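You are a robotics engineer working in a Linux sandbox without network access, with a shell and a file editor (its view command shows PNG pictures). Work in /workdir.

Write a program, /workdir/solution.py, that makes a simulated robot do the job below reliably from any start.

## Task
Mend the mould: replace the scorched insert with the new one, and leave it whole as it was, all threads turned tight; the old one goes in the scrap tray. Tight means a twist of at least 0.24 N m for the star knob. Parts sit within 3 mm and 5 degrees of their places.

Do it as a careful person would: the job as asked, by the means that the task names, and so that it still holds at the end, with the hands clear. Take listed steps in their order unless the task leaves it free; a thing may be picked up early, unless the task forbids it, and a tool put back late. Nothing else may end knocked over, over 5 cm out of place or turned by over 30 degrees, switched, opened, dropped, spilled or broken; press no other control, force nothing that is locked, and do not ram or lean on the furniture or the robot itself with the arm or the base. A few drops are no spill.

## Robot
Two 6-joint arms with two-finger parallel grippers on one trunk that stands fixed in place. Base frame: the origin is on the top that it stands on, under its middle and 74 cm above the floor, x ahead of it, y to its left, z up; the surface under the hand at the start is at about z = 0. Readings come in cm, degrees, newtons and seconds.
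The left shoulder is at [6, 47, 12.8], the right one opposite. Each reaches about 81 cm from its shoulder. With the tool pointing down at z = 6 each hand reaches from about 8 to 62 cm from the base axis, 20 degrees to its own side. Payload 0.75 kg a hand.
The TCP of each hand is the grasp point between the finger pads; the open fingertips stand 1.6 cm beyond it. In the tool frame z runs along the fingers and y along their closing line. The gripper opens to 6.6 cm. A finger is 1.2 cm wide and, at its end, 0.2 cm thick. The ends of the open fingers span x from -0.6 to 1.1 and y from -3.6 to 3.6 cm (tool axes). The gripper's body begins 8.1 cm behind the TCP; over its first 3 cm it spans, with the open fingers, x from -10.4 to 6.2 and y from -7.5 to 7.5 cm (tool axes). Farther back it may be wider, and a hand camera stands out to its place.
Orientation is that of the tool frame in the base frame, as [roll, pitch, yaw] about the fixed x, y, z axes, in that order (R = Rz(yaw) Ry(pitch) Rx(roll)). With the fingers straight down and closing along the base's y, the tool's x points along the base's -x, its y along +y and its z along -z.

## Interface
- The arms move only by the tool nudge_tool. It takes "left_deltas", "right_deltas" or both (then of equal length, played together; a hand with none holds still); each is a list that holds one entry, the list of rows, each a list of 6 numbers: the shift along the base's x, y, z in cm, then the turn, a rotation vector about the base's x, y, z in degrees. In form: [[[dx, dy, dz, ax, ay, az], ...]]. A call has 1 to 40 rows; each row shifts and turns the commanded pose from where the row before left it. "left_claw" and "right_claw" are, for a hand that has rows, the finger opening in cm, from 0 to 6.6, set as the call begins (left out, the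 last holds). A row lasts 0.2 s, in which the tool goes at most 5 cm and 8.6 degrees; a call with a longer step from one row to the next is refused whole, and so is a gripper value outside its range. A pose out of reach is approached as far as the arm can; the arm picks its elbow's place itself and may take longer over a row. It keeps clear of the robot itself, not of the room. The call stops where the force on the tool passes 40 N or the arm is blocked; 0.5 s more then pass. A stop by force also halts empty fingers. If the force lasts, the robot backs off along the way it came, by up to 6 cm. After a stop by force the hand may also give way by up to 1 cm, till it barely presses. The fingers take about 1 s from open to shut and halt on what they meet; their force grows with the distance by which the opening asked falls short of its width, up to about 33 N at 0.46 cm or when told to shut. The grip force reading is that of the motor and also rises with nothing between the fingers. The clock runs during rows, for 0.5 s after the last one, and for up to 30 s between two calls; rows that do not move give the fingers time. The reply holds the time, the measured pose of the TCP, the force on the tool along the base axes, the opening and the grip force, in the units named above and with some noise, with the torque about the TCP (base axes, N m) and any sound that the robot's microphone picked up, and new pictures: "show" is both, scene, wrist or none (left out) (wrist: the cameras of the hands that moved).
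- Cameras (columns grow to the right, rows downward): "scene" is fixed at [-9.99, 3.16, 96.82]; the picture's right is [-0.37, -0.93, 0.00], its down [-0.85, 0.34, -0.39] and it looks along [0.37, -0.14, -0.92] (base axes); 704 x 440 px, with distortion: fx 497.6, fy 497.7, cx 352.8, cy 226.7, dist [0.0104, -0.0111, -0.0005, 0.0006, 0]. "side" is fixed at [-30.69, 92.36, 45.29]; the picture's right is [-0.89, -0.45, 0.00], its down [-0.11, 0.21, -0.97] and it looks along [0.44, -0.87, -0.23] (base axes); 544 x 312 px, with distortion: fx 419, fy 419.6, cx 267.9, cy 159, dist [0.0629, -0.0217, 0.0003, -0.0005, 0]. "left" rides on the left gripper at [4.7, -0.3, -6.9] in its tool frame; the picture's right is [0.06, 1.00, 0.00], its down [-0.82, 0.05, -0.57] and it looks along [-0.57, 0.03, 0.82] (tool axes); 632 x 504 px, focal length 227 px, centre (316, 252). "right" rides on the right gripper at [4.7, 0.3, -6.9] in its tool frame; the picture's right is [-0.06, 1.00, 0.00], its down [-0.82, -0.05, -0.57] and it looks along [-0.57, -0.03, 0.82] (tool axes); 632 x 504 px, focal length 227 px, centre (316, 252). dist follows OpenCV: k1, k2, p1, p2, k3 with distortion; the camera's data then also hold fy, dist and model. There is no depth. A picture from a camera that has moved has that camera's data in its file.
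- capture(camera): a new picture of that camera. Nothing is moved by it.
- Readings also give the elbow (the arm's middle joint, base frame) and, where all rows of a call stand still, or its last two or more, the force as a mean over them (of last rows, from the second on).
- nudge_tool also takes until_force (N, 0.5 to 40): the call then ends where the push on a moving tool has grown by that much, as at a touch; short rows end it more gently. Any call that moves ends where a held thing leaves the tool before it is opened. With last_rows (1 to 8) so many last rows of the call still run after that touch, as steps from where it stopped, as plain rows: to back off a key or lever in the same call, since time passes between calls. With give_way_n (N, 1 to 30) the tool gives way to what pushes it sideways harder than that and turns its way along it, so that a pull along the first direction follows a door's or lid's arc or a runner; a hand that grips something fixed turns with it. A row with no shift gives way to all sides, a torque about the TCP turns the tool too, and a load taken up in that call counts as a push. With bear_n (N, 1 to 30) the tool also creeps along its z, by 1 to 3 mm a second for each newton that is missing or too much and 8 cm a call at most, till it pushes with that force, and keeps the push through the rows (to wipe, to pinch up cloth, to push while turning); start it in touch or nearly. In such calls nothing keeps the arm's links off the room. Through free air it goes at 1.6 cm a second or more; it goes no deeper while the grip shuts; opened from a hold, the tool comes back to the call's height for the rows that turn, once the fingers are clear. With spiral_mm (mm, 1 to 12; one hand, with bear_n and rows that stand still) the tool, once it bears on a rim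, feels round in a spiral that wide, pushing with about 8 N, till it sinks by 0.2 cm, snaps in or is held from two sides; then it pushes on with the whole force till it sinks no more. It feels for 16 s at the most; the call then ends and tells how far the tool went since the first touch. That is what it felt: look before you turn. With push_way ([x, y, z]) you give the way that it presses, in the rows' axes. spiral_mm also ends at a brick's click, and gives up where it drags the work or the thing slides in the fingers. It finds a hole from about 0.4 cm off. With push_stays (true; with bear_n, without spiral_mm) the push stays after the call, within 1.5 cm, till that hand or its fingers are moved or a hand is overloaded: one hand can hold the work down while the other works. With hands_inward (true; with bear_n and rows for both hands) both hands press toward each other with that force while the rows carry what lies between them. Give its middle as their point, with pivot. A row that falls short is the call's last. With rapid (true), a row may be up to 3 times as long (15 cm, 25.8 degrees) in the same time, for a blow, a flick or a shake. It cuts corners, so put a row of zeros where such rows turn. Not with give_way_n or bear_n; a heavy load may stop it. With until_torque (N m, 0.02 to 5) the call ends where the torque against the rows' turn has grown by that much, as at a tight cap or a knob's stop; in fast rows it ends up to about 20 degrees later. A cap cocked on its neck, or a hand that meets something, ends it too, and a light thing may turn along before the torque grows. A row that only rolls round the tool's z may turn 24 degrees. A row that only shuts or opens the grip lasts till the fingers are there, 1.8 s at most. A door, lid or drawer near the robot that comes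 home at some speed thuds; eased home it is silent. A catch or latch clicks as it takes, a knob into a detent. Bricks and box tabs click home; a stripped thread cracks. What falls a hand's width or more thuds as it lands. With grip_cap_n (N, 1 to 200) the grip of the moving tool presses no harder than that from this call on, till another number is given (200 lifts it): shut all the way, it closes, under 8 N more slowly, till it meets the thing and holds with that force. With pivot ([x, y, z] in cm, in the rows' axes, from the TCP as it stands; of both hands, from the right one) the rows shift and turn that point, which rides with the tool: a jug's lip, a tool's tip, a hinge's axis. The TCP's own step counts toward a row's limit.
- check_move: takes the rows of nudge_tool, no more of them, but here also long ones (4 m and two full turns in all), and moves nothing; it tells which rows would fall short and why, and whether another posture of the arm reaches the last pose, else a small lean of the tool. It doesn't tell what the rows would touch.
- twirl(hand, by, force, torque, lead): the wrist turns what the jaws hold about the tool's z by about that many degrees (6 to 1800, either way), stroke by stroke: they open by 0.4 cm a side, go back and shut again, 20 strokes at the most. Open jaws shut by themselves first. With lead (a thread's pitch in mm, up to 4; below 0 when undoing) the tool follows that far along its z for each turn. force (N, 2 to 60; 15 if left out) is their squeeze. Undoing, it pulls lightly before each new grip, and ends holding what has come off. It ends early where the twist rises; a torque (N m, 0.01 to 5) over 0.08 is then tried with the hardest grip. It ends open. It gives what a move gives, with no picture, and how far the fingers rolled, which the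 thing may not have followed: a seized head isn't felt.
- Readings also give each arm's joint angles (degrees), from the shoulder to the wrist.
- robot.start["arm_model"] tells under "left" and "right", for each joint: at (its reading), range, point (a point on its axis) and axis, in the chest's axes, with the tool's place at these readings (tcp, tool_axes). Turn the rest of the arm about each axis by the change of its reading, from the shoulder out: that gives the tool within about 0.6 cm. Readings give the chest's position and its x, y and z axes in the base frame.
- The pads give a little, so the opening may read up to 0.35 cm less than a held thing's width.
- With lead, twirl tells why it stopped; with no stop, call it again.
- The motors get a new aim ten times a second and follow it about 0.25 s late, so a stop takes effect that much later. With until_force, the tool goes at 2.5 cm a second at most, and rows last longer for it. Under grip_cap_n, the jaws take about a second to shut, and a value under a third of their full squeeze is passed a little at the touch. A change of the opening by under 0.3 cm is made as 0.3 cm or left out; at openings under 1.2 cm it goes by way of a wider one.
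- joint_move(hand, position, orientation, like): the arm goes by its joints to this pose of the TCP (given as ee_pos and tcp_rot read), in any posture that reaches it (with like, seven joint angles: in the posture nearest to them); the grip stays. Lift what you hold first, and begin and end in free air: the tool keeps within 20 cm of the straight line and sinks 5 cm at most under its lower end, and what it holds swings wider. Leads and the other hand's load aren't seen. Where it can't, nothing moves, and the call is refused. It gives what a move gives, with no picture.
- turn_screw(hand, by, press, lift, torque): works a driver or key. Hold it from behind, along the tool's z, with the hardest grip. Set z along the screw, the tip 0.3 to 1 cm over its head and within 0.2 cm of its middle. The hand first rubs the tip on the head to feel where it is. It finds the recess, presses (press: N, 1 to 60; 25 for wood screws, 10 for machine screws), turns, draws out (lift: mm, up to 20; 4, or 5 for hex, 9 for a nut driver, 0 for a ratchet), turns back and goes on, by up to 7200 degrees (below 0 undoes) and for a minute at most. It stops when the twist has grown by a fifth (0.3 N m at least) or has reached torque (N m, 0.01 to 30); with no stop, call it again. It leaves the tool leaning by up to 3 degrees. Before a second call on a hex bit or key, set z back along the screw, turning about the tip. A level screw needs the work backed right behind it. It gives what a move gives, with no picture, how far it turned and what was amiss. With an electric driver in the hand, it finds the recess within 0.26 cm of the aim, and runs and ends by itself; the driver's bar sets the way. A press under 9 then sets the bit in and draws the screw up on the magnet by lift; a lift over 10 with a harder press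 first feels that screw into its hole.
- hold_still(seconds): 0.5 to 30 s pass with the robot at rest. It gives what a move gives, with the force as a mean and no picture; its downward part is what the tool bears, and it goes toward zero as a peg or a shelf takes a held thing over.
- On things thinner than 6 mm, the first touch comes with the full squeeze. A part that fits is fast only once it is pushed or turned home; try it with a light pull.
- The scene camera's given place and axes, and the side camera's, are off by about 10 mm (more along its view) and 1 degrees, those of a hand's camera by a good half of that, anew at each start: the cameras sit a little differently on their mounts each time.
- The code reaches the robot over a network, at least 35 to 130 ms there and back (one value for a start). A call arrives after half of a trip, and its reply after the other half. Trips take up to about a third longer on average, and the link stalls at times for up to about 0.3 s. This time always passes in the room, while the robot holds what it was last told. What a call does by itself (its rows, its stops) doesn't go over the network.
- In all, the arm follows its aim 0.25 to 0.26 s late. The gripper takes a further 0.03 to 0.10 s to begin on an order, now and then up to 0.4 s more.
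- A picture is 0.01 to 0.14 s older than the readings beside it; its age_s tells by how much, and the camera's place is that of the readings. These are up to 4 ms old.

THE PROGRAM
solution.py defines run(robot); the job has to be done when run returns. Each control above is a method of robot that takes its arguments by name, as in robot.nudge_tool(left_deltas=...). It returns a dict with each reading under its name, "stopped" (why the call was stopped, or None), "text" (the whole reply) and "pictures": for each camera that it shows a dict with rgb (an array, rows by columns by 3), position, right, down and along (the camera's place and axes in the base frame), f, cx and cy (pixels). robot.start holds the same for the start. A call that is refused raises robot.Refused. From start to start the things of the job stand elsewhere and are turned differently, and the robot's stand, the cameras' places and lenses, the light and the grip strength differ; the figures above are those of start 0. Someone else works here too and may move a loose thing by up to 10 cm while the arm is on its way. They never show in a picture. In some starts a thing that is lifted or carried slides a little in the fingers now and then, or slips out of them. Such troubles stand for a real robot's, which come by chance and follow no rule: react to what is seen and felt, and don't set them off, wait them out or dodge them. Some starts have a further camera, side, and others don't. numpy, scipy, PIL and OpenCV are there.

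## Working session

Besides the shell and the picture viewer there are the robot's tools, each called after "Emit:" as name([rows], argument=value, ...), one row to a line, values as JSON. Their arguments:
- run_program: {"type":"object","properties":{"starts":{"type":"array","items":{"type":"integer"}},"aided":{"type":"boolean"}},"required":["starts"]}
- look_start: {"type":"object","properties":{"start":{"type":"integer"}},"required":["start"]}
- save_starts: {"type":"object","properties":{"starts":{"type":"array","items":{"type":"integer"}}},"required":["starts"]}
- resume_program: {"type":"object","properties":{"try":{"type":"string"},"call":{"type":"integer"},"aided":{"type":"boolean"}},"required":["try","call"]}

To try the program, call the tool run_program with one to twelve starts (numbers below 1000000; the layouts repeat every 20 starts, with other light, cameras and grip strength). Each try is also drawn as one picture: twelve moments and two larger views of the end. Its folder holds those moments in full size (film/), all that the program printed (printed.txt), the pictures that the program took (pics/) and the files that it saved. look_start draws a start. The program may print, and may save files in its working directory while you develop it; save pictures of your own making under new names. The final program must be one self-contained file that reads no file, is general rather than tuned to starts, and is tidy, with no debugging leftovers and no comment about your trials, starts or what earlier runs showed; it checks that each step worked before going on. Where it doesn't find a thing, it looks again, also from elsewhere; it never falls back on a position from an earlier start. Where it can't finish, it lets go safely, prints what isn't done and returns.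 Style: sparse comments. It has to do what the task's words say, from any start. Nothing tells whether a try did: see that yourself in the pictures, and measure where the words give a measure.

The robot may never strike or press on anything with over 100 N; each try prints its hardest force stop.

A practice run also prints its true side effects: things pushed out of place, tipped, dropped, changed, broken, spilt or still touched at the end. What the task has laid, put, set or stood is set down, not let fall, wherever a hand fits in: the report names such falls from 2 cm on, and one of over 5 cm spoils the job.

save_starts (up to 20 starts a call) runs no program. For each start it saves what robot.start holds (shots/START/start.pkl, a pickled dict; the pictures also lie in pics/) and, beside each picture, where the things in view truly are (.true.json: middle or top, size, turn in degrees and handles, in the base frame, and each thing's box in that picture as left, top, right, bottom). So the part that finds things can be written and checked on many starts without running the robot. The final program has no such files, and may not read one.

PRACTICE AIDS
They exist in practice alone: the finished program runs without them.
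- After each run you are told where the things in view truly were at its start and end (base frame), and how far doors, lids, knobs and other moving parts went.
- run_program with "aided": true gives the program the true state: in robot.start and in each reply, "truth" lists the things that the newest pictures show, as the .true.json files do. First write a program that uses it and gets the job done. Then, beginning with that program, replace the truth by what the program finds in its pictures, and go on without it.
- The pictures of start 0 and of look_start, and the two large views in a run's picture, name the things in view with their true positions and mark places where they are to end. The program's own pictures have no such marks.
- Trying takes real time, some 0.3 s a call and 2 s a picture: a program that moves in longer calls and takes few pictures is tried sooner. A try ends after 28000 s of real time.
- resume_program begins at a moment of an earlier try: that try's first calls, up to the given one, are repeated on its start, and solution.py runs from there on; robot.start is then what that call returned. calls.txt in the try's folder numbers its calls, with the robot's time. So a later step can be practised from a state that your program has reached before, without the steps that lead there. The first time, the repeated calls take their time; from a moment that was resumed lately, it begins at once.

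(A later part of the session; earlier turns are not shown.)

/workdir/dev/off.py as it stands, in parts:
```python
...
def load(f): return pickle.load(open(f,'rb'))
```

Emit:
run_program(starts=[326,327,328,329,330,331,332,333,335,337,338,340])

```text
start 326: the program ran to its end; ended at 1031 s after 643 calls; force stops 0; side effects: none; picture: runs/037_start326/film.png
truly, at the start (base frame, cm): insert middle [26.0, 8.2, 2.6], turned -90.0 degrees; insert middle [26.0, 5.4, 2.6], turned -90.0 degrees; insert middle [14.7, 5.6, 1.2], turned 55.0 degrees; insert middle [26.0, -0.2, 2.6], turned -90.0 degrees; mould top plate middle [26.0, 4.0, 5.6], turned -90.0 degrees; star knob middle [26.0, 11.4, 6.3], turned -90.0 degrees; star knob middle [26.0, -3.4, 6.3], turned -90.0 degrees; scorched insert middle [26.0, 2.6, 2.6], turned -90.0 degrees; scrap tray top [28.5, -15.7, 0.4], turned -56.0 degrees; mould bolster middle [26.0, 4.0, 3.1], turned -90.0 degrees; scrap tray middle [28.5, -15.7, 1.4], turned -56.0 degrees; leaflet middle [50.8, -2.3, 13.3], turned -89.0 degrees
truly, at the end (base frame, cm): insert middle [26.1, 8.2, 2.6], turned -90.0 degrees; insert middle [26.1, 5.4, 2.6], turned -90.0 degrees; insert middle [26.1, 2.5, 2.6], turned -90.0 degrees; insert middle [26.1, -0.2, 2.6], turned -90.0 degrees; mould top plate middle [26.1, 4.0, 5.6], turned -90.0 degrees; star knob middle [26.1, 11.4, 6.4], turned -46.0 degrees; star knob middle [26.0, -3.4, 6.3], turned 104.0 degrees; scorched insert middle [28.4, -15.8, 1.6], turned -147.0 degrees; scrap tray top [28.5, -15.7, 0.4], turned -56.0 degrees; scrap tray middle [28.5, -15.7, 1.4], turned -56.0 degrees; mould bolster middle [26.1, 4.0, 3.1], turned -90.0 degrees
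The mould is mended, and the scorched insert lies in the scrap tray.

start 327: the program ran to its end; ended at 1053 s after 668 calls; force stops 0; side effects: none; picture: runs/037_start327/film.png
truly, at the start (base frame, cm): insert middle [15.7, -5.0, 1.2], turned -132.0 degrees; mould top plate middle [26.0, -1.0, 5.6], turned -90.0 degrees; star knob middle [26.0, 6.4, 6.3], turned -90.0 degrees; star knob middle [26.0, -8.4, 6.3], turned -90.0 degrees; scrap tray top [17.2, -26.5, 0.4], turned -173.0 degrees; leaflet middle [47.1, -13.2, 13.3], turned -90.0 degrees; mould bolster middle [26.0, -1.0, 3.1], turned -90.0 degrees; scrap tray middle [17.2, -26.5, 1.4], turned -173.0 degrees; stock jar middle [61.8, -44.0, 5.5], turned 130.0 degrees
truly, at the end (base frame, cm): insert middle [26.0, -2.6, 2.6], turned -91.0 degrees; mould top plate middle [26.0, -1.2, 5.6], turned -91.0 degrees; star knob middle [26.1, 6.2, 6.4], turned -4.0 degrees; star knob middle [25.8, -8.6, 6.3], turned 128.0 degrees; scorched insert middle [17.0, -26.5, 1.6], turned -83.0 degrees; scrap tray top [17.2, -26.5, 0.4], turned -173.0 degrees; scrap tray middle [17.2, -26.5, 1.4], turned -173.0 degrees; leaflet middle [47.1, -13.2, 13.3], turned -90.0 degrees; mould bolster middle [26.0, -1.2, 3.1], turned -91.0 degrees
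The mould is mended, and the scorched insert lies in the scrap tray.

start 328: the program ran to its end; ended at 983 s after 619 calls; force stops 0; side effects: none; picture: runs/037_start328/film.png
truly, at the start (base frame, cm): insert middle [20.3, -20.6, 1.2], turned 114.0 degrees; mould top plate middle [31.0, -1.0, 5.6], turned -90.0 degrees; star knob middle [31.0, 6.4, 6.3], turned -90.0 degrees; star knob middle [31.0, -8.4, 6.3], turned -90.0 degrees; scrap tray top [36.0, -27.7, 0.4], turned 85.0 degrees; mould bolster middle [31.0, -1.0, 3.1], turned -90.0 degrees; scrap tray middle [36.0, -27.7, 1.4], turned 85.0 degrees; leaflet middle [58.7, 0.4, 13.3], turned -93.0 degrees; stock jar middle [66.8, -44.0, 5.5], turned 130.0 degrees; stock jar middle [68.0, -54.0, 5.5], turned 90.0 degrees
truly, at the end (base frame, cm): insert middle [31.5, -2.4, 2.6], turned -89.0 degrees; mould top plate middle [31.5, -0.9, 5.6], turned -89.0 degrees; star knob middle [31.3, 6.4, 6.4], turned 12.0 degrees; star knob middle [31.6, -8.4, 6.3], turned -3.0 degrees; scorched insert middle [36.1, -27.9, 1.6], turned -4.0 degrees; scrap tray top [36.0, -27.7, 0.4], turned 85.0 degrees; scrap tray middle [36.0, -27.7, 1.4], turned 85.0 degrees; mould bolster middle [31.4, -1.0, 3.1], turned -89.0 degrees
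The mould is mended, and the scorched insert lies in the scrap tray.

start 329: the program ran to its end; ended at 915 s after 581 calls; force stops 0; side effects: none; picture: runs/037_start329/film.png
truly, at the start (base frame, cm): insert middle [11.1, -10.3, 1.2], turned 147.0 degrees; mould top plate middle [21.0, -1.0, 5.6], turned -90.0 degrees; star knob middle [21.0, 6.4, 6.3], turned -90.0 degrees; star knob middle [21.0, -8.4, 6.3], turned -90.0 degrees; scrap tray top [7.0, -21.2, 0.4], turned 16.0 degrees; mould bolster middle [21.0, -1.0, 3.1], turned -90.0 degrees; leaflet middle [48.0, -12.9, 13.3], turned -87.0 degrees; scrap tray middle [7.0, -21.2, 1.4], turned 16.0 degrees; stock jar middle [56.8, -44.0, 5.5], turned 130.0 degrees; stock jar middle [58.0, -54.0, 5.5], turned 90.0 degrees
truly, at the end (base frame, cm): insert middle [21.2, -2.3, 2.6], turned -89.0 degrees; mould top plate middle [21.2, -0.9, 5.6], turned -89.0 degrees; star knob middle [21.1, 6.5, 6.4], turned 1.0 degrees; star knob middle [21.3, -8.3, 6.3], turned 25.0 degrees; scorched insert middle [6.8, -21.2, 1.6], turned -73.0 degrees; scrap tray top [7.0, -21.2, 0.4], turned 16.0 degrees; scrap tray middle [7.0, -21.2, 1.4], turned 16.0 degrees; leaflet middle [48.0, -12.9, 13.3], turned -87.0 degrees; mould bolster middle [21.2, -0.9, 3.1], turned -89.0 degrees; stock jar middle [56.8, -44.0, 5.5], turned 130.0 degrees; stock box middle [56.5, 49.6, 7.5], turned -92.0 degrees
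The mould is mended, and the scorched insert lies in the scrap tray.

start 330: the program ran to its end; ended at 907 s after 559 calls; force stops 0; side effects: none; picture: runs/037_start330/film.png
truly, at the start (base frame, cm): insert middle [26.0, 8.2, 2.6], turned -90.0 degrees; insert middle [26.0, 5.4, 2.6], turned -90.0 degrees; insert middle [12.7, -4.1, 1.2], turned 80.0 degrees; insert middle [26.0, -0.2, 2.6], turned -90.0 degrees; mould top plate middle [26.0, 4.0, 5.6], turned -90.0 degrees; star knob middle [26.0, 11.4, 6.3], turned -90.0 degrees; star knob middle [26.0, -3.4, 6.3], turned -90.0 degrees; scorched insert middle [26.0, 2.6, 2.6], turned -90.0 degrees; scrap tray top [26.4, -24.4, 0.4], turned -166.0 degrees; mould bolster middle [26.0, 4.0, 3.1], turned -90.0 degrees; scrap tray middle [26.4, -24.4, 1.4], turned -166.0 degrees; leaflet middle [55.2, -5.1, 13.3], turned -86.0 degrees; stock jar middle [61.8, -39.0, 5.5], turned 130.0 degrees
truly, at the end (base frame, cm): insert middle [26.0, 8.2, 2.6], turned -90.0 degrees; insert middle [26.0, 5.4, 2.6], turned -90.0 degrees; insert middle [26.1, 2.6, 2.6], turned 90.0 degrees; insert middle [26.1, -0.2, 2.6], turned -90.0 degrees; mould top plate middle [26.1, 4.0, 5.6], turned -90.0 degrees; star knob middle [26.0, 11.4, 6.4], turned 5.0 degrees; star knob middle [26.0, -3.4, 6.3], turned 17.0 degrees; scorched insert middle [26.4, -24.5, 1.6], turned -76.0 degrees; scrap tray top [26.4, -24.4, 0.4], turned -166.0 degrees; scrap tray middle [26.4, -24.4, 1.4], turned -166.0 degrees; mould bolster middle [26.0, 4.0, 3.1], turned -90.0 degrees
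The mould is mended, and the scorched insert lies in the scrap tray.

start 331: the program ran to its end; ended at 933 s after 607 calls; force stops 0; side effects: none; picture: runs/037_start331/film.png
truly, at the start (base frame, cm): insert middle [13.6, 5.6, 1.2], turned -156.0 degrees; mould top plate middle [26.0, 4.0, 5.6], turned -90.0 degrees; star knob middle [26.0, 11.4, 6.3], turned -90.0 degrees; star knob middle [26.0, -3.4, 6.3], turned -90.0 degrees; scrap tray top [26.6, -27.4, 0.4], turned 78.0 degrees; mould bolster middle [26.0, 4.0, 3.1], turned -90.0 degrees; scrap tray middle [26.6, -27.4, 1.4], turned 78.0 degrees; leaflet middle [52.5, -7.3, 13.3], turned -103.0 degrees; stock jar middle [61.8, -39.0, 5.5], turned 130.0 degrees
truly, at the end (base frame, cm): insert middle [26.0, 2.6, 2.6], turned 90.0 degrees; mould top plate middle [26.0, 4.0, 5.6], turned -90.0 degrees; star knob middle [26.0, 11.4, 6.4], turned 17.0 degrees; star knob middle [26.0, -3.4, 6.3], turned -9.0 degrees; scorched insert middle [26.9, -27.9, 1.6], turned -13.0 degrees; scrap tray top [26.6, -27.4, 0.4], turned 78.0 degrees; scrap tray middle [26.6, -27.4, 1.4], turned 78.0 degrees; mould bolster middle [26.0, 4.0, 3.1], turned -90.0 degrees; leaflet middle [52.5, -7.3, 13.3], turned -103.0 degrees
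The mould is mended, and the scorched insert lies in the scrap tray.

start 332: the program ran to its end; ended at 911 s after 601 calls; force stops 0; side effects: none; picture: runs/037_start332/film.png
truly, at the start (base frame, cm): insert middle [16.2, -2.3, 1.2], turned -114.0 degrees; mould top plate middle [26.0, 4.0, 5.6], turned -90.0 degrees; star knob middle [26.0, 11.4, 6.3], turned -90.0 degrees; star knob middle [26.0, -3.4, 6.3], turned -90.0 degrees; scrap tray top [25.2, -17.7, 0.4], turned -77.0 degrees; leaflet middle [49.4, 9.2, 13.3], turned -82.0 degrees; mould bolster middle [26.0, 4.0, 3.1], turned -90.0 degrees; scrap tray middle [25.2, -17.7, 1.4], turned -77.0 degrees; stock jar middle [61.8, -39.0, 5.5], turned 130.0 degrees
truly, at the end (base frame, cm): insert middle [25.9, 2.4, 2.6], turned -91.0 degrees; mould top plate middle [26.0, 3.8, 5.6], turned -91.0 degrees; star knob middle [26.0, 11.2, 6.4], turned 3.0 degrees; star knob middle [25.8, -3.6, 6.3], turned 6.0 degrees; scorched insert middle [25.1, -17.7, 1.6], turned -167.0 degrees; scrap tray top [25.2, -17.7, 0.4], turned -77.0 degrees; scrap tray middle [25.2, -17.7, 1.4], turned -77.0 degrees; mould bolster middle [25.9, 3.8, 3.1], turned -91.0 degrees; leaflet middle [49.4, 9.2, 13.3], turned -82.0 degrees
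The mould is mended, and the scorched insert lies in the scrap tray.

start 333: the program ran to its end; ended at 913 s after 590 calls; force stops 0; side effects: none; picture: runs/037_start333/film.png
truly, at the start (base frame, cm): insert middle [39.0, -9.6, 1.2], turned -77.0 degrees; mould top plate middle [31.0, -1.0, 5.6], turned -90.0 degrees; star knob middle [31.0, 6.4, 6.3], turned -90.0 degrees; star knob middle [31.0, -8.4, 6.3], turned -90.0 degrees; scrap tray top [28.5, -21.6, 0.4], turned -86.0 degrees; scrap tray middle [28.5, -21.6, 1.4], turned -86.0 degrees; mould bolster middle [31.0, -1.0, 3.1], turned -90.0 degrees; leaflet middle [59.9, 7.2, 13.3], turned -84.0 degrees; stock jar middle [66.8, -44.0, 5.5], turned 130.0 degrees
truly, at the end (base frame, cm): insert middle [31.0, -2.6, 2.6], turned -91.0 degrees; mould top plate middle [31.0, -1.3, 5.6], turned -91.0 degrees; star knob middle [31.1, 6.2, 6.4], turned -5.0 degrees; star knob middle [30.9, -8.6, 6.3], turned 19.0 degrees; scorched insert middle [28.1, -21.5, 1.6], turned -176.0 degrees; scrap tray top [28.5, -21.6, 0.4], turned -86.0 degrees; scrap tray middle [28.5, -21.6, 1.4], turned -86.0 degrees; mould bolster middle [31.0, -1.2, 3.1], turned -91.0 degrees
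The mould is mended, and the scorched insert lies in the scrap tray.

start 335: the program ran to its end; ended at 926 s after 601 calls; force stops 0; side effects: none; picture: runs/037_start335/film.png
truly, at the start (base frame, cm): insert middle [15.7, 12.8, 1.2], turned -31.0 degrees; mould top plate middle [26.0, 4.0, 5.6], turned -90.0 degrees; star knob middle [26.0, 11.4, 6.3], turned -90.0 degrees; star knob middle [26.0, -3.4, 6.3], turned -90.0 degrees; scrap tray top [35.4, -19.6, 0.4], turned -59.0 degrees; leaflet middle [46.9, 14.9, 13.3], turned -104.0 degrees; scrap tray middle [35.4, -19.6, 1.4], turned -59.0 degrees; mould bolster middle [26.0, 4.0, 3.1], turned -90.0 degrees; stock jar middle [61.8, -39.0, 5.5], turned 130.0 degrees; stock box middle [61.5, 54.6, 7.5], turned -92.0 degrees
truly, at the end (base frame, cm): insert middle [26.0, 2.7, 2.6], turned -90.0 degrees; mould top plate middle [26.1, 4.0, 5.6], turned -90.0 degrees; star knob middle [26.0, 11.5, 6.4], turned 8.0 degrees; star knob middle [26.0, -3.3, 6.3], turned 3.0 degrees; scorched insert middle [35.5, -19.9, 1.6], turned -149.0 degrees; scrap tray top [35.4, -19.6, 0.4], turned -59.0 degrees; scrap tray middle [35.4, -19.6, 1.4], turned -59.0 degrees; leaflet middle [46.9, 14.9, 13.3], turned -104.0 degrees; mould bolster middle [26.0, 4.1, 3.1], turned -90.0 degrees
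The mould is mended, and the scorched insert lies in the scrap tray.

start 337: the program ran to its end; ended at 1136 s after 661 calls; force stops 0; side effects: none; picture: runs/037_start337/film.png
truly, at the start (base frame, cm): insert middle [29.1, -14.6, 1.2], turned -177.0 degrees; mould top plate middle [21.0, -6.0, 5.6], turned -90.0 degrees; star knob middle [21.0, 1.4, 6.3], turned -90.0 degrees; star knob middle [21.0, -13.4, 6.3], turned -90.0 degrees; scrap tray top [19.0, -29.0, 0.4], turned -20.0 degrees; stock box middle [56.5, 44.6, 7.5], turned -92.0 degrees; stock box middle [56.5, 45.0, 2.5], turned -85.0 degrees; stock jar middle [56.8, -49.0, 5.5], turned 130.0 degrees; leaflet middle [45.5, -15.3, 13.3], turned -82.0 degrees; stock jar middle [58.0, -59.0, 5.5], turned 90.0 degrees; scrap tray middle [19.0, -29.0, 1.4], turned -20.0 degrees
truly, at the end (base frame, cm): insert middle [21.0, -7.2, 2.6], turned 90.0 degrees; mould top plate middle [21.1, -5.8, 5.6], turned -90.0 degrees; star knob middle [21.0, 1.6, 6.4], turned -7.0 degrees; star knob middle [21.1, -13.2, 6.3], turned 11.0 degrees; scorched insert middle [19.1, -28.6, 1.6], turned -110.0 degrees; scrap tray top [19.0, -28.9, 0.4], turned -20.0 degrees; scrap tray middle [19.0, -28.9, 1.4], turned -20.0 degrees; mould bolster middle [21.0, -5.8, 3.1], turned -90.0 degrees; leaflet middle [45.5, -15.3, 13.3], turned -82.0 degrees; stock box middle [56.5, 44.6, 7.5], turned -92.0 degrees; stock box middle [56.5, 45.0, 2.5], turned -85.0 degrees; stock jar middle [56.8, -49.0, 5.5], turned 130.0 degrees
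The mould is mended, and the scorched insert lies in the scrap tray.

start 338: the program ran to its end; ended at 992 s after 647 calls; force stops 0; side effects: none; picture: runs/037_start338/film.png
truly, at the start (base frame, cm): insert middle [21.6, 13.7, 1.2], turned -134.0 degrees; mould top plate middle [31.0, 4.0, 5.6], turned -90.0 degrees; star knob middle [31.0, 11.4, 6.3], turned -90.0 degrees; star knob middle [31.0, -3.4, 6.3], turned -90.0 degrees; scrap tray top [32.3, -21.5, 0.4], turned 21.0 degrees; leaflet middle [48.5, 10.6, 13.3], turned -92.0 degrees; scrap tray middle [32.3, -21.5, 1.4], turned 21.0 degrees; mould bolster middle [31.0, 4.0, 3.1], turned -90.0 degrees
truly, at the end (base frame, cm): insert middle [30.9, 2.8, 2.6], turned 91.0 degrees; mould top plate middle [30.9, 4.1, 5.6], turned -89.0 degrees; star knob middle [30.8, 11.5, 6.4], turned -14.0 degrees; star knob middle [31.0, -3.3, 6.3], turned 46.0 degrees; scorched insert middle [32.3, -21.5, 1.6], turned -68.0 degrees; scrap tray top [32.3, -21.5, 0.4], turned 21.0 degrees; scrap tray middle [32.3, -21.5, 1.4], turned 21.0 degrees; mould bolster middle [30.9, 4.1, 3.1], turned -89.0 degrees; leaflet middle [48.5, 10.6, 13.3], turned -92.0 degrees
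The mould is mended, and the scorched insert lies in the scrap tray.

start 340: the program ran to its end; ended at 940 s after 594 calls; force stops 0; side effects: none; picture: runs/037_start340/film.png
truly, at the start (base frame, cm): insert middle [14.7, -15.0, 1.2], turned 101.0 degrees; mould top plate middle [21.0, -1.0, 5.6], turned -90.0 degrees; star knob middle [21.0, 6.4, 6.3], turned -90.0 degrees; star knob middle [21.0, -8.4, 6.3], turned -90.0 degrees; scrap tray top [25.6, -27.3, 0.4], turned -100.0 degrees; leaflet middle [46.4, -2.2, 13.3], turned -102.0 degrees; scrap tray middle [25.6, -27.3, 1.4], turned -100.0 degrees; mould bolster middle [21.0, -1.0, 3.1], turned -90.0 degrees; stock jar middle [56.8, -44.0, 5.5], turned 130.0 degrees; stock jar middle [58.0, -54.0, 5.5], turned 90.0 degrees
truly, at the end (base frame, cm): insert middle [20.9, -2.7, 2.6], turned 89.0 degrees; mould top plate middle [20.9, -1.4, 5.6], turned -91.0 degrees; star knob middle [21.0, 6.1, 6.4], turned 1.0 degrees; star knob middle [20.8, -8.7, 6.3], turned 12.0 degrees; scorched insert middle [25.4, -27.1, 1.6], turned -10.0 degrees; scrap tray top [25.6, -27.3, 0.4], turned -100.0 degrees; scrap tray middle [25.6, -27.3, 1.4], turned -100.0 degrees; mould bolster middle [20.9, -1.3, 3.1], turned -91.0 degrees; stock jar middle [56.8, -44.0, 5.5], turned 130.0 degrees; leaflet middle [46.4, -2.2, 13.3], turned -102.0 degrees; stock box middle [56.5, 49.6, 7.5], turned -92.0 degrees
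The mould is mended, and the scorched insert lies in the scrap tray.
```

```bash
cd /workdir; cmp solution.py dev/final.py && echo same; grep -nE "open\(|import |pickle|truth|note\(" solution.py; ls runs/037_start337 runs/037_start337/film; sed -n '1,6p;300,306p' runs/037_start337/calls.txt | cut -c1-260; for d in runs/037_start*; do echo $d $(ls $d/pics | wc -l) $(grep -ciE "left the tool|stopped|thud|crack" $d/calls.txt) $(grep -c spiral $d/calls.txt); done
```

```text
same
1:from contextlib import suppress
3:import cv2
4:import numpy as np
5:from scipy import ndimage
6:from scipy.spatial import ConvexHull
7:from scipy.spatial.transform import Rotation
runs/037_start337:
calls.txt
film
film.png
pics
printed.txt
solution.py

runs/037_start337/film:
00_0s.png
01_45s.png
02_93s.png
03_120s.png
04_172s.png
05_247s.png
06_344s.png
07_516s.png
08_712s.png
09_833s.png
10_977s.png
11_1136s.png
1 0.8 s joint_move
2 5.5 s nudge_tool
3 6.5 s nudge_tool
4 7.3 s nudge_tool
5 8.5 s nudge_tool
6 9.3 s nudge_tool
300 612.4 s nudge_tool
301 613.2 s nudge_tool
302 614.3 s nudge_tool
303 616.2 s nudge_tool
304 617.0 s nudge_tool
305 618.0 s nudge_tool
306 619.0 s nudge_tool
runs/037_start326 202 0 0
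runs/037_start327 212 0 0
runs/037_start328 180 0 0
runs/037_start329 182 0 0
runs/037_start330 174 0 0
runs/037_start331 176 0 0
runs/037_start332 184 0 0
runs/037_start333 180 0 0
runs/037_start335 180 0 0
runs/037_start337 220 0 0
runs/037_start338 198 0 0
runs/037_start340 182 0 0
```

View /workdir/runs/037_start337/film.png

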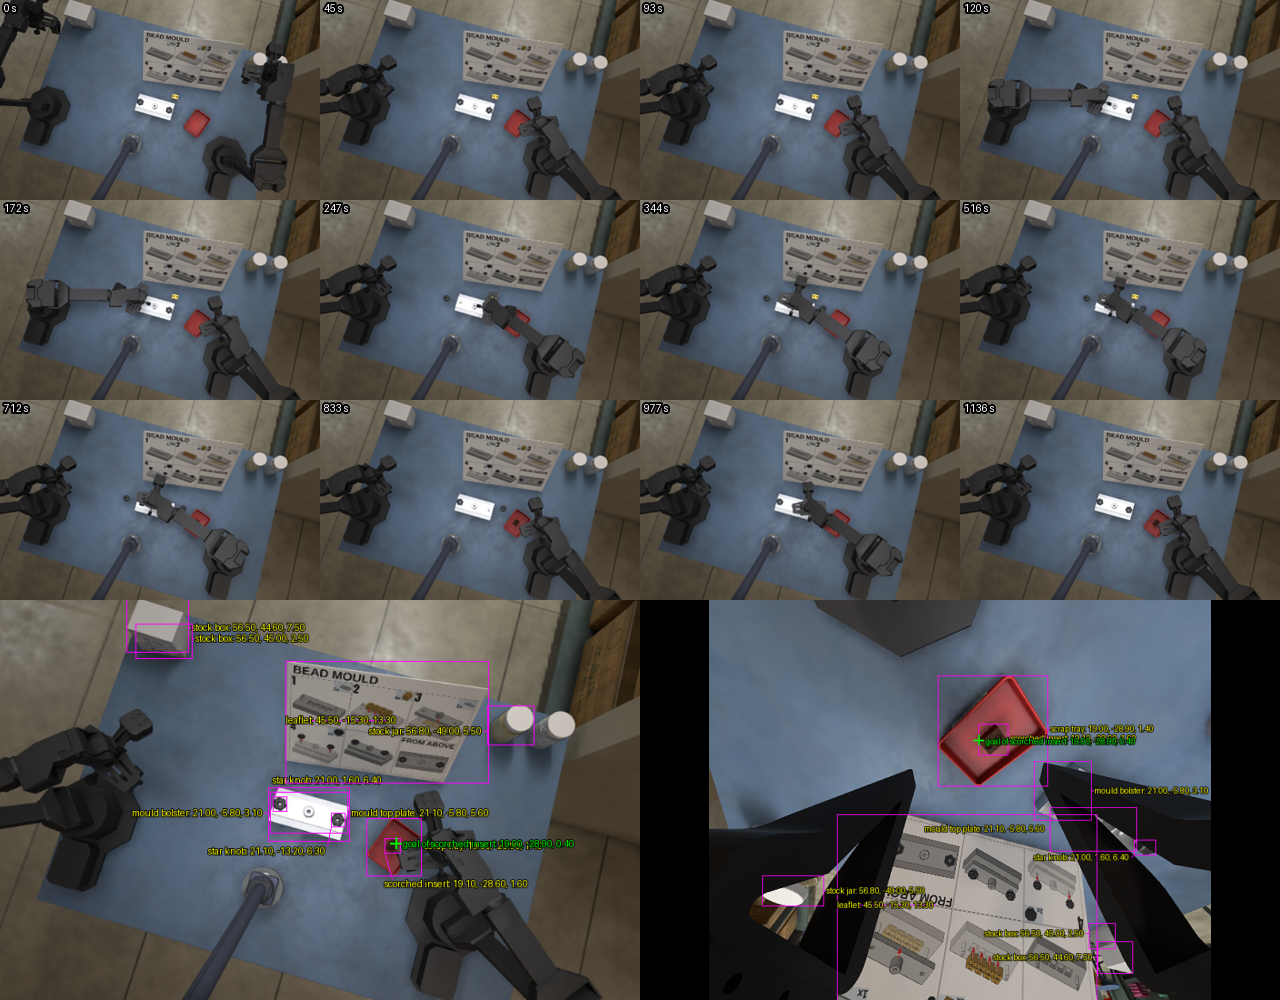

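```bash
cd /workdir; ls runs/037_start337/pics | head -8; cat runs/037_start337/pics/$(ls runs/037_start337/pics | grep json | sed -n 30p) | head -c 700; echo
python3 - <<'E'
import glob,json,numpy as np,re
for d in sorted(glob.glob('/workdir/runs/037_start*')):
    t={int(l.split()[0]):float(l.split()[1]) for l in open(d+'/calls.txt') if l.split()[0].isdigit()}
    ks=sorted(t);gaps=[(k,round(t[k]-t[k-1])) for k in ks[1:] if t[k]-t[k-1]>12]
    out=[]
    for f in sorted(glob.glob(d+'/pics/*.json')):
        j=json.load(open(f));n=f.split('/')[-1]
        if 'position' in j and j['position'][2]>22: out.append(n[:-5])
    print(d[-3:],'long calls',gaps,'\n    high views',out[-14:])
E
```

```text
000_left.json
000_left.png
000_right.json
000_right.png
000_scene.json
000_scene.png
000_side.json
000_side.png
{"position": [29.04, -20.61, 12.03], "right": [-0.0746, -0.9971, 0.0169], "down": [-0.8106, 0.0705, 0.5814], "along": [-0.5809, 0.0297, -0.8134], "f": 227.1, "cx": 316.0, "cy": 252.0, "age_s": 0.125}
326 long calls [(19, 17), (24, 17), (324, 31)] 
    high views ['000_left', '000_right', '000_scene', '000_side', '020_left', '022_left', '026_right', '029_right', '033_left', '035_left', '040_right', '042_right', '356_left', '358_left']
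327 long calls [(19, 17), (24, 17)] 
    high views ['000_left', '000_right', '000_scene', '000_side', '020_left', '023_left', '027_right', '030_right', '034_left', '037_left', '041_right', '043_right']
328 long calls [(19, 16), (24, 17)] 
    high views ['000_left', '000_right', '000_scene', '000_side', '020_left', '022_left', '026_right', '029_right', '033_left', '036_left', '040_right', '042_right']
329 long calls [(19, 17), (24, 16)] 
    high views ['000_left', '000_right', '000_scene', '000_side', '020_left', '022_left', '026_right', '029_right', '033_left', '036_left', '040_right', '042_right']
330 long calls [(19, 17), (24, 17)] 
    high views ['000_left', '000_right', '000_scene', '000_side', '020_left', '023_left', '027_right', '030_right', '034_left', '037_left', '041_right', '043_right']
331 long calls [(19, 17), (24, 17)] 
    high views ['000_left', '000_right', '000_scene', '000_side', '020_left', '022_left', '026_right', '029_right', '033_left', '036_left', '040_right', '042_right']
332 long calls [(19, 17), (24, 17)] 
    high views ['000_left', '000_right', '000_scene', '000_side', '020_left', '023_left', '027_right', '030_right', '037_left', '041_right', '043_right']
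333 long calls [(19, 17), (24, 18)] 
    high views ['000_left', '000_right', '000_scene', '000_side', '020_left', '022_left', '026_right', '029_right', '033_left', '036_left', '040_right', '042_right']
335 long calls [(19, 16), (24, 17)] 
    high views ['000_left', '000_right', '000_scene', '000_side', '020_left', '023_left', '027_right', '030_right', '034_left', '036_left', '041_right', '043_right']
337 long calls [(19, 16), (24, 16), (185, 31), (217, 31)] 
    high views ['034_left', '037_left', '041_right', '043_right', '210_right', '212_right', '214_right', '217_right', '219_right', '245_right', '247_right', '249_right', '252_right', '254_right']
338 long calls [(19, 17), (24, 17)] 
    high views ['000_left', '000_right', '000_scene', '000_side', '020_left', '023_left', '027_right', '030_right', '034_left', '037_left', '041_right', '043_right', '473_right', '475_right']
340 long calls [(19, 16), (24, 16)] 
    high views ['000_left', '000_right', '000_scene', '000_side', '020_left', '022_left', '026_right', '029_right', '033_left', '036_left', '040_right', '042_right']
```

```bash
cd /workdir; python3 - <<'E'
import glob,cv2,numpy as np
def mont(s,a,b,name):
    fs=[f for f in sorted(glob.glob(f'/workdir/runs/037_start{s}/pics/*.png')) if a<=int(f.split('/')[-1][:3])<=b]
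    ims=[]
    for f in fs[:35]:
        im=cv2.resize(cv2.imread(f),(270,215),interpolation=cv2.INTER_AREA);cv2.putText(im,f.split('/')[-1][:-4],(4,16),0,.55,(0,255,255),2);ims.append(im)
    while len(ims)%7: ims.append(np.zeros_like(ims[0]))
    cv2.imwrite(name,np.vstack([np.hstack(ims[i:i+7]) for i in range(0,len(ims),7)]));print(s,len(fs))
mont(337,150,275,'/tmp/m337.png');mont(326,290,385,'/tmp/m326.png')
E
```

```text
337 25
326 25
```

View /tmp/m337.png

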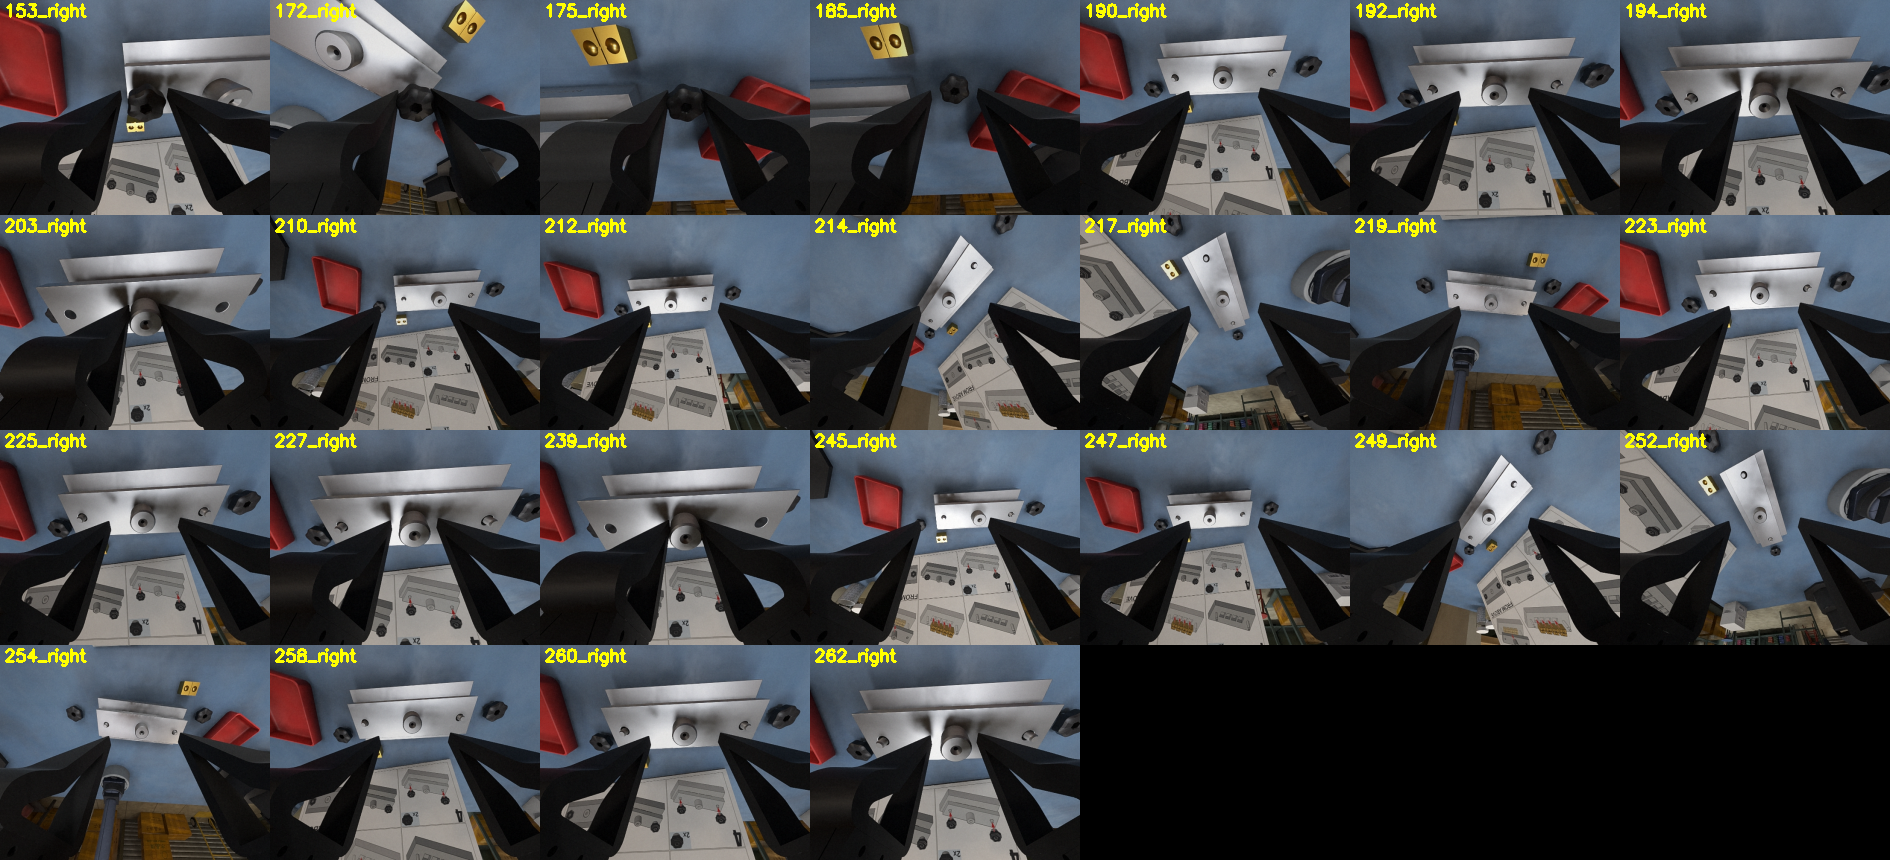

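View /tmp/m326.png

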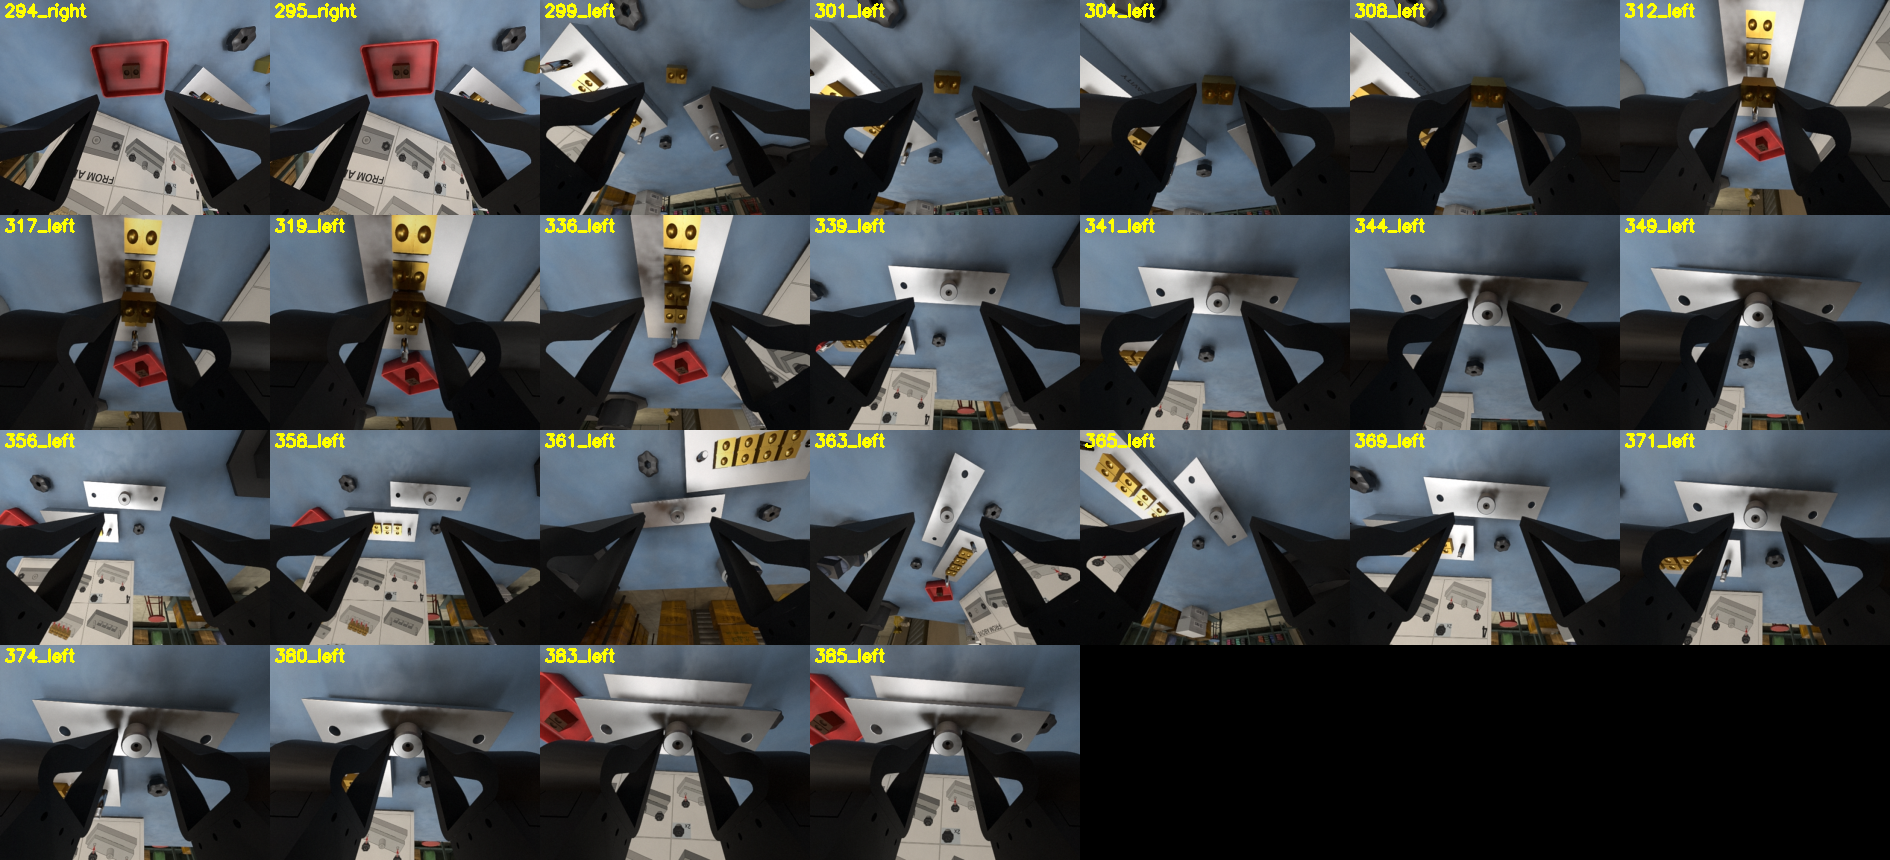

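```bash
cd /workdir; python3 - <<'E'
import glob,cv2,numpy as np
def mont(s,a,b,name,w=200,h=160,n=10):
    fs=[f for f in sorted(glob.glob(f'/workdir/runs/037_start{s}/pics/*.png')) if a<=int(f.split('/')[-1][:3])<=b]
    ims=[]
    for f in fs:
        im=cv2.resize(cv2.imread(f),(w,h),interpolation=cv2.INTER_AREA);cv2.putText(im,f.split('/')[-1][:-4],(4,16),0,.5,(0,255,255),2);ims.append(im)
    while len(ims)%n: ims.append(np.zeros_like(ims[0]))
    cv2.imwrite(name,np.vstack([np.hstack(ims[i:i+n]) for i in range(0,len(ims),n)]));print(s,len(fs))
mont(338,435,520,'/tmp/m338.png',270,215,7);mont(327,60,600,'/tmp/m327.png',170,136,12)
E
```

```text
338 14
327 75
```

View /tmp/m338.png

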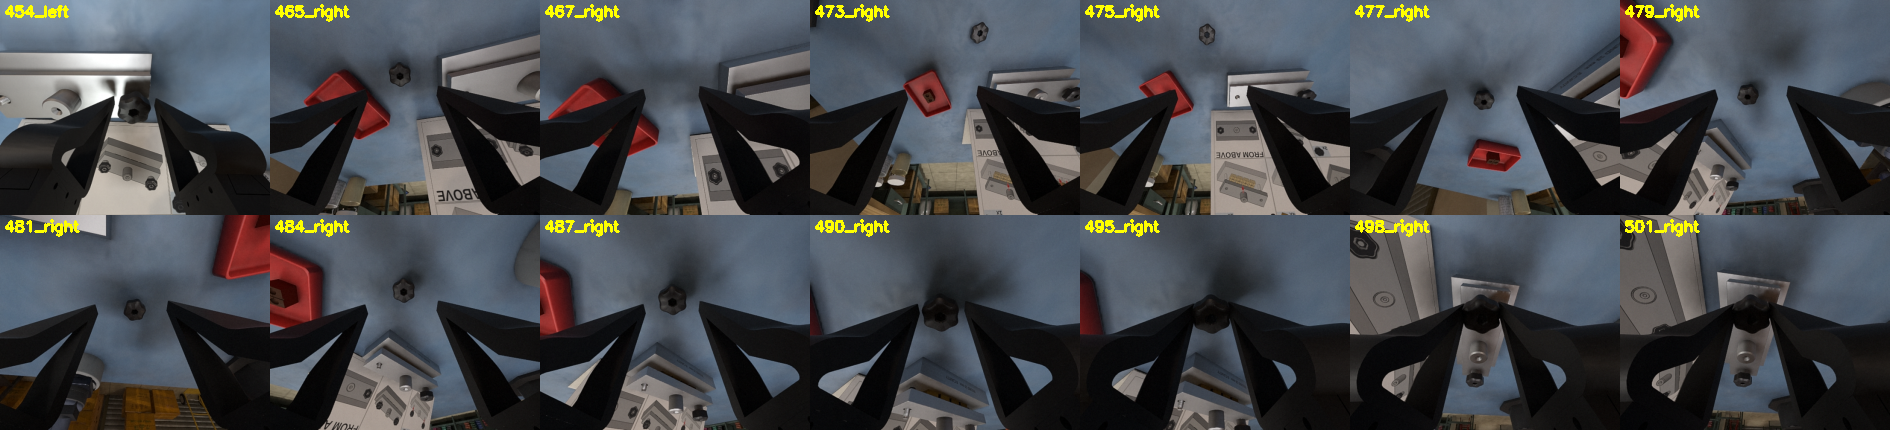

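View /tmp/m327.png

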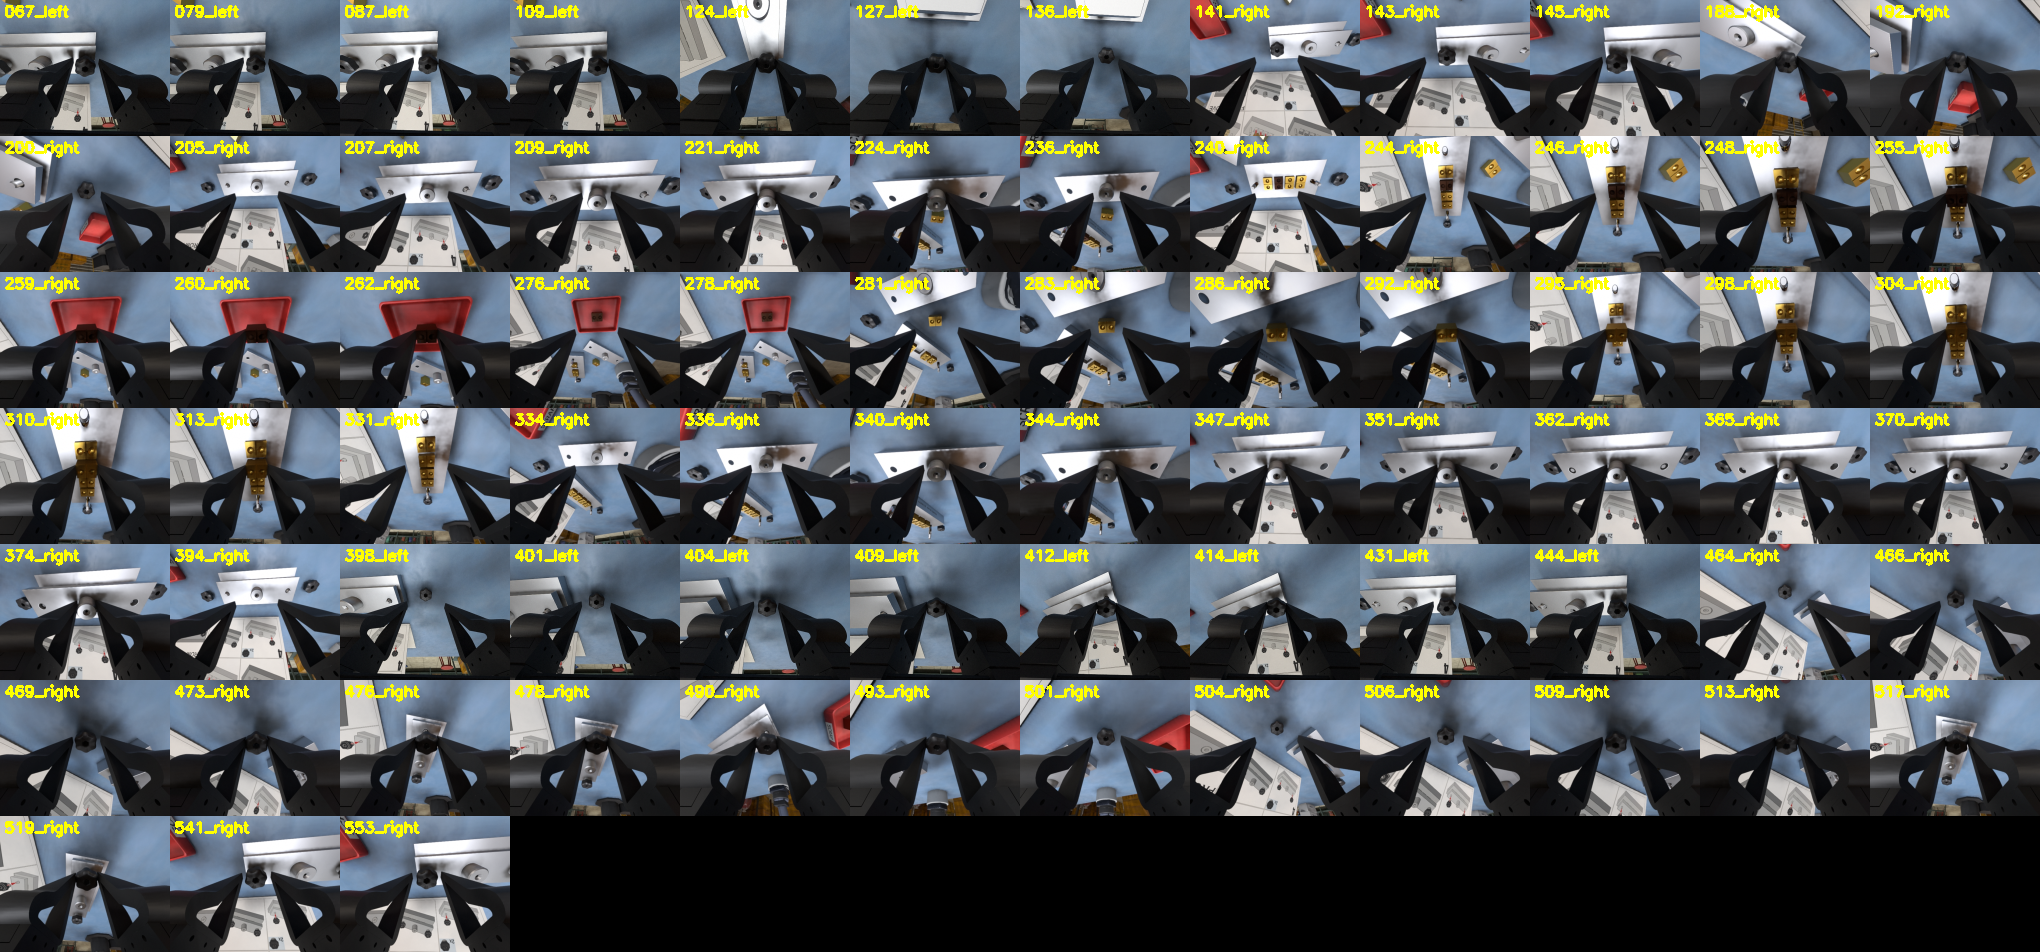

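```bash
cd /workdir; python3 - <<'E'
import glob,cv2,numpy as np
out=[]
for s in (326,327,330,331,337,340):
    best=[]
    for f in sorted(glob.glob(f'/workdir/runs/037_start{s}/pics/*.png')):
        n=int(f.split('/')[-1][:3])
        if n<230: continue
        im=cv2.imread(f).astype(int);b,g,r=im.transpose(2,0,1)
        m=((r>b+60)&(g>b+40)&(g>0.62*r))[:330,200:440]
        dark=(im[235:260,270:285].mean()<35)
        best.append((m.sum(),n,f))
    top=sorted(sorted(best)[-4:],key=lambda t:t[1])[-1]
    im=cv2.imread(top[2])[0:300,226:406];im=cv2.resize(im,None,fx=1.8,fy=1.8,interpolation=cv2.INTER_CUBIC)
    cv2.putText(im,f'{s} {top[1]}',(4,20),0,.7,(0,0,255),2);out.append(im)
cv2.imwrite('/tmp/ins.png',np.hstack(out))
E
python3 -c "
import json,glob
f=sorted(glob.glob('/workdir/shots/0/**/*.true.json',recursive=True))
for g in f:
    j=json.load(open(g)); L=j if isinstance(j,list) else j.get('things',j)
    for t in L:
        if 'insert' in str(t.get('name','')): print(g.split('/')[-1],t)
" | cut -c1-420 | head
```

```text
000_left.true.json {'name': 'insert', 'centre': [14.7, -15.0, 1.2], 'size': [2.2, 3.0, 2.4], 'yaw': 101.0, 'tilt': 0, 'foot_top_z': [0.0, 2.4]}
000_right.true.json {'name': 'insert', 'centre': [14.7, -15.0, 1.2], 'size': [2.2, 3.0, 2.4], 'yaw': 101.0, 'tilt': 0, 'foot_top_z': [0.0, 2.4]}
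000_scene.true.json {'name': 'insert', 'centre': [14.7, -15.0, 1.2], 'size': [2.2, 3.0, 2.4], 'yaw': 101.0, 'tilt': 0, 'foot_top_z': [0.0, 2.4], 'box': [384, 271, 403, 292]}
000_side.true.json {'name': 'insert', 'centre': [14.7, -15.0, 1.2], 'size': [2.2, 3.0, 2.4], 'yaw': 101.0, 'tilt': 0, 'foot_top_z': [0.0, 2.4], 'box': [289, 208, 301, 218]}
```

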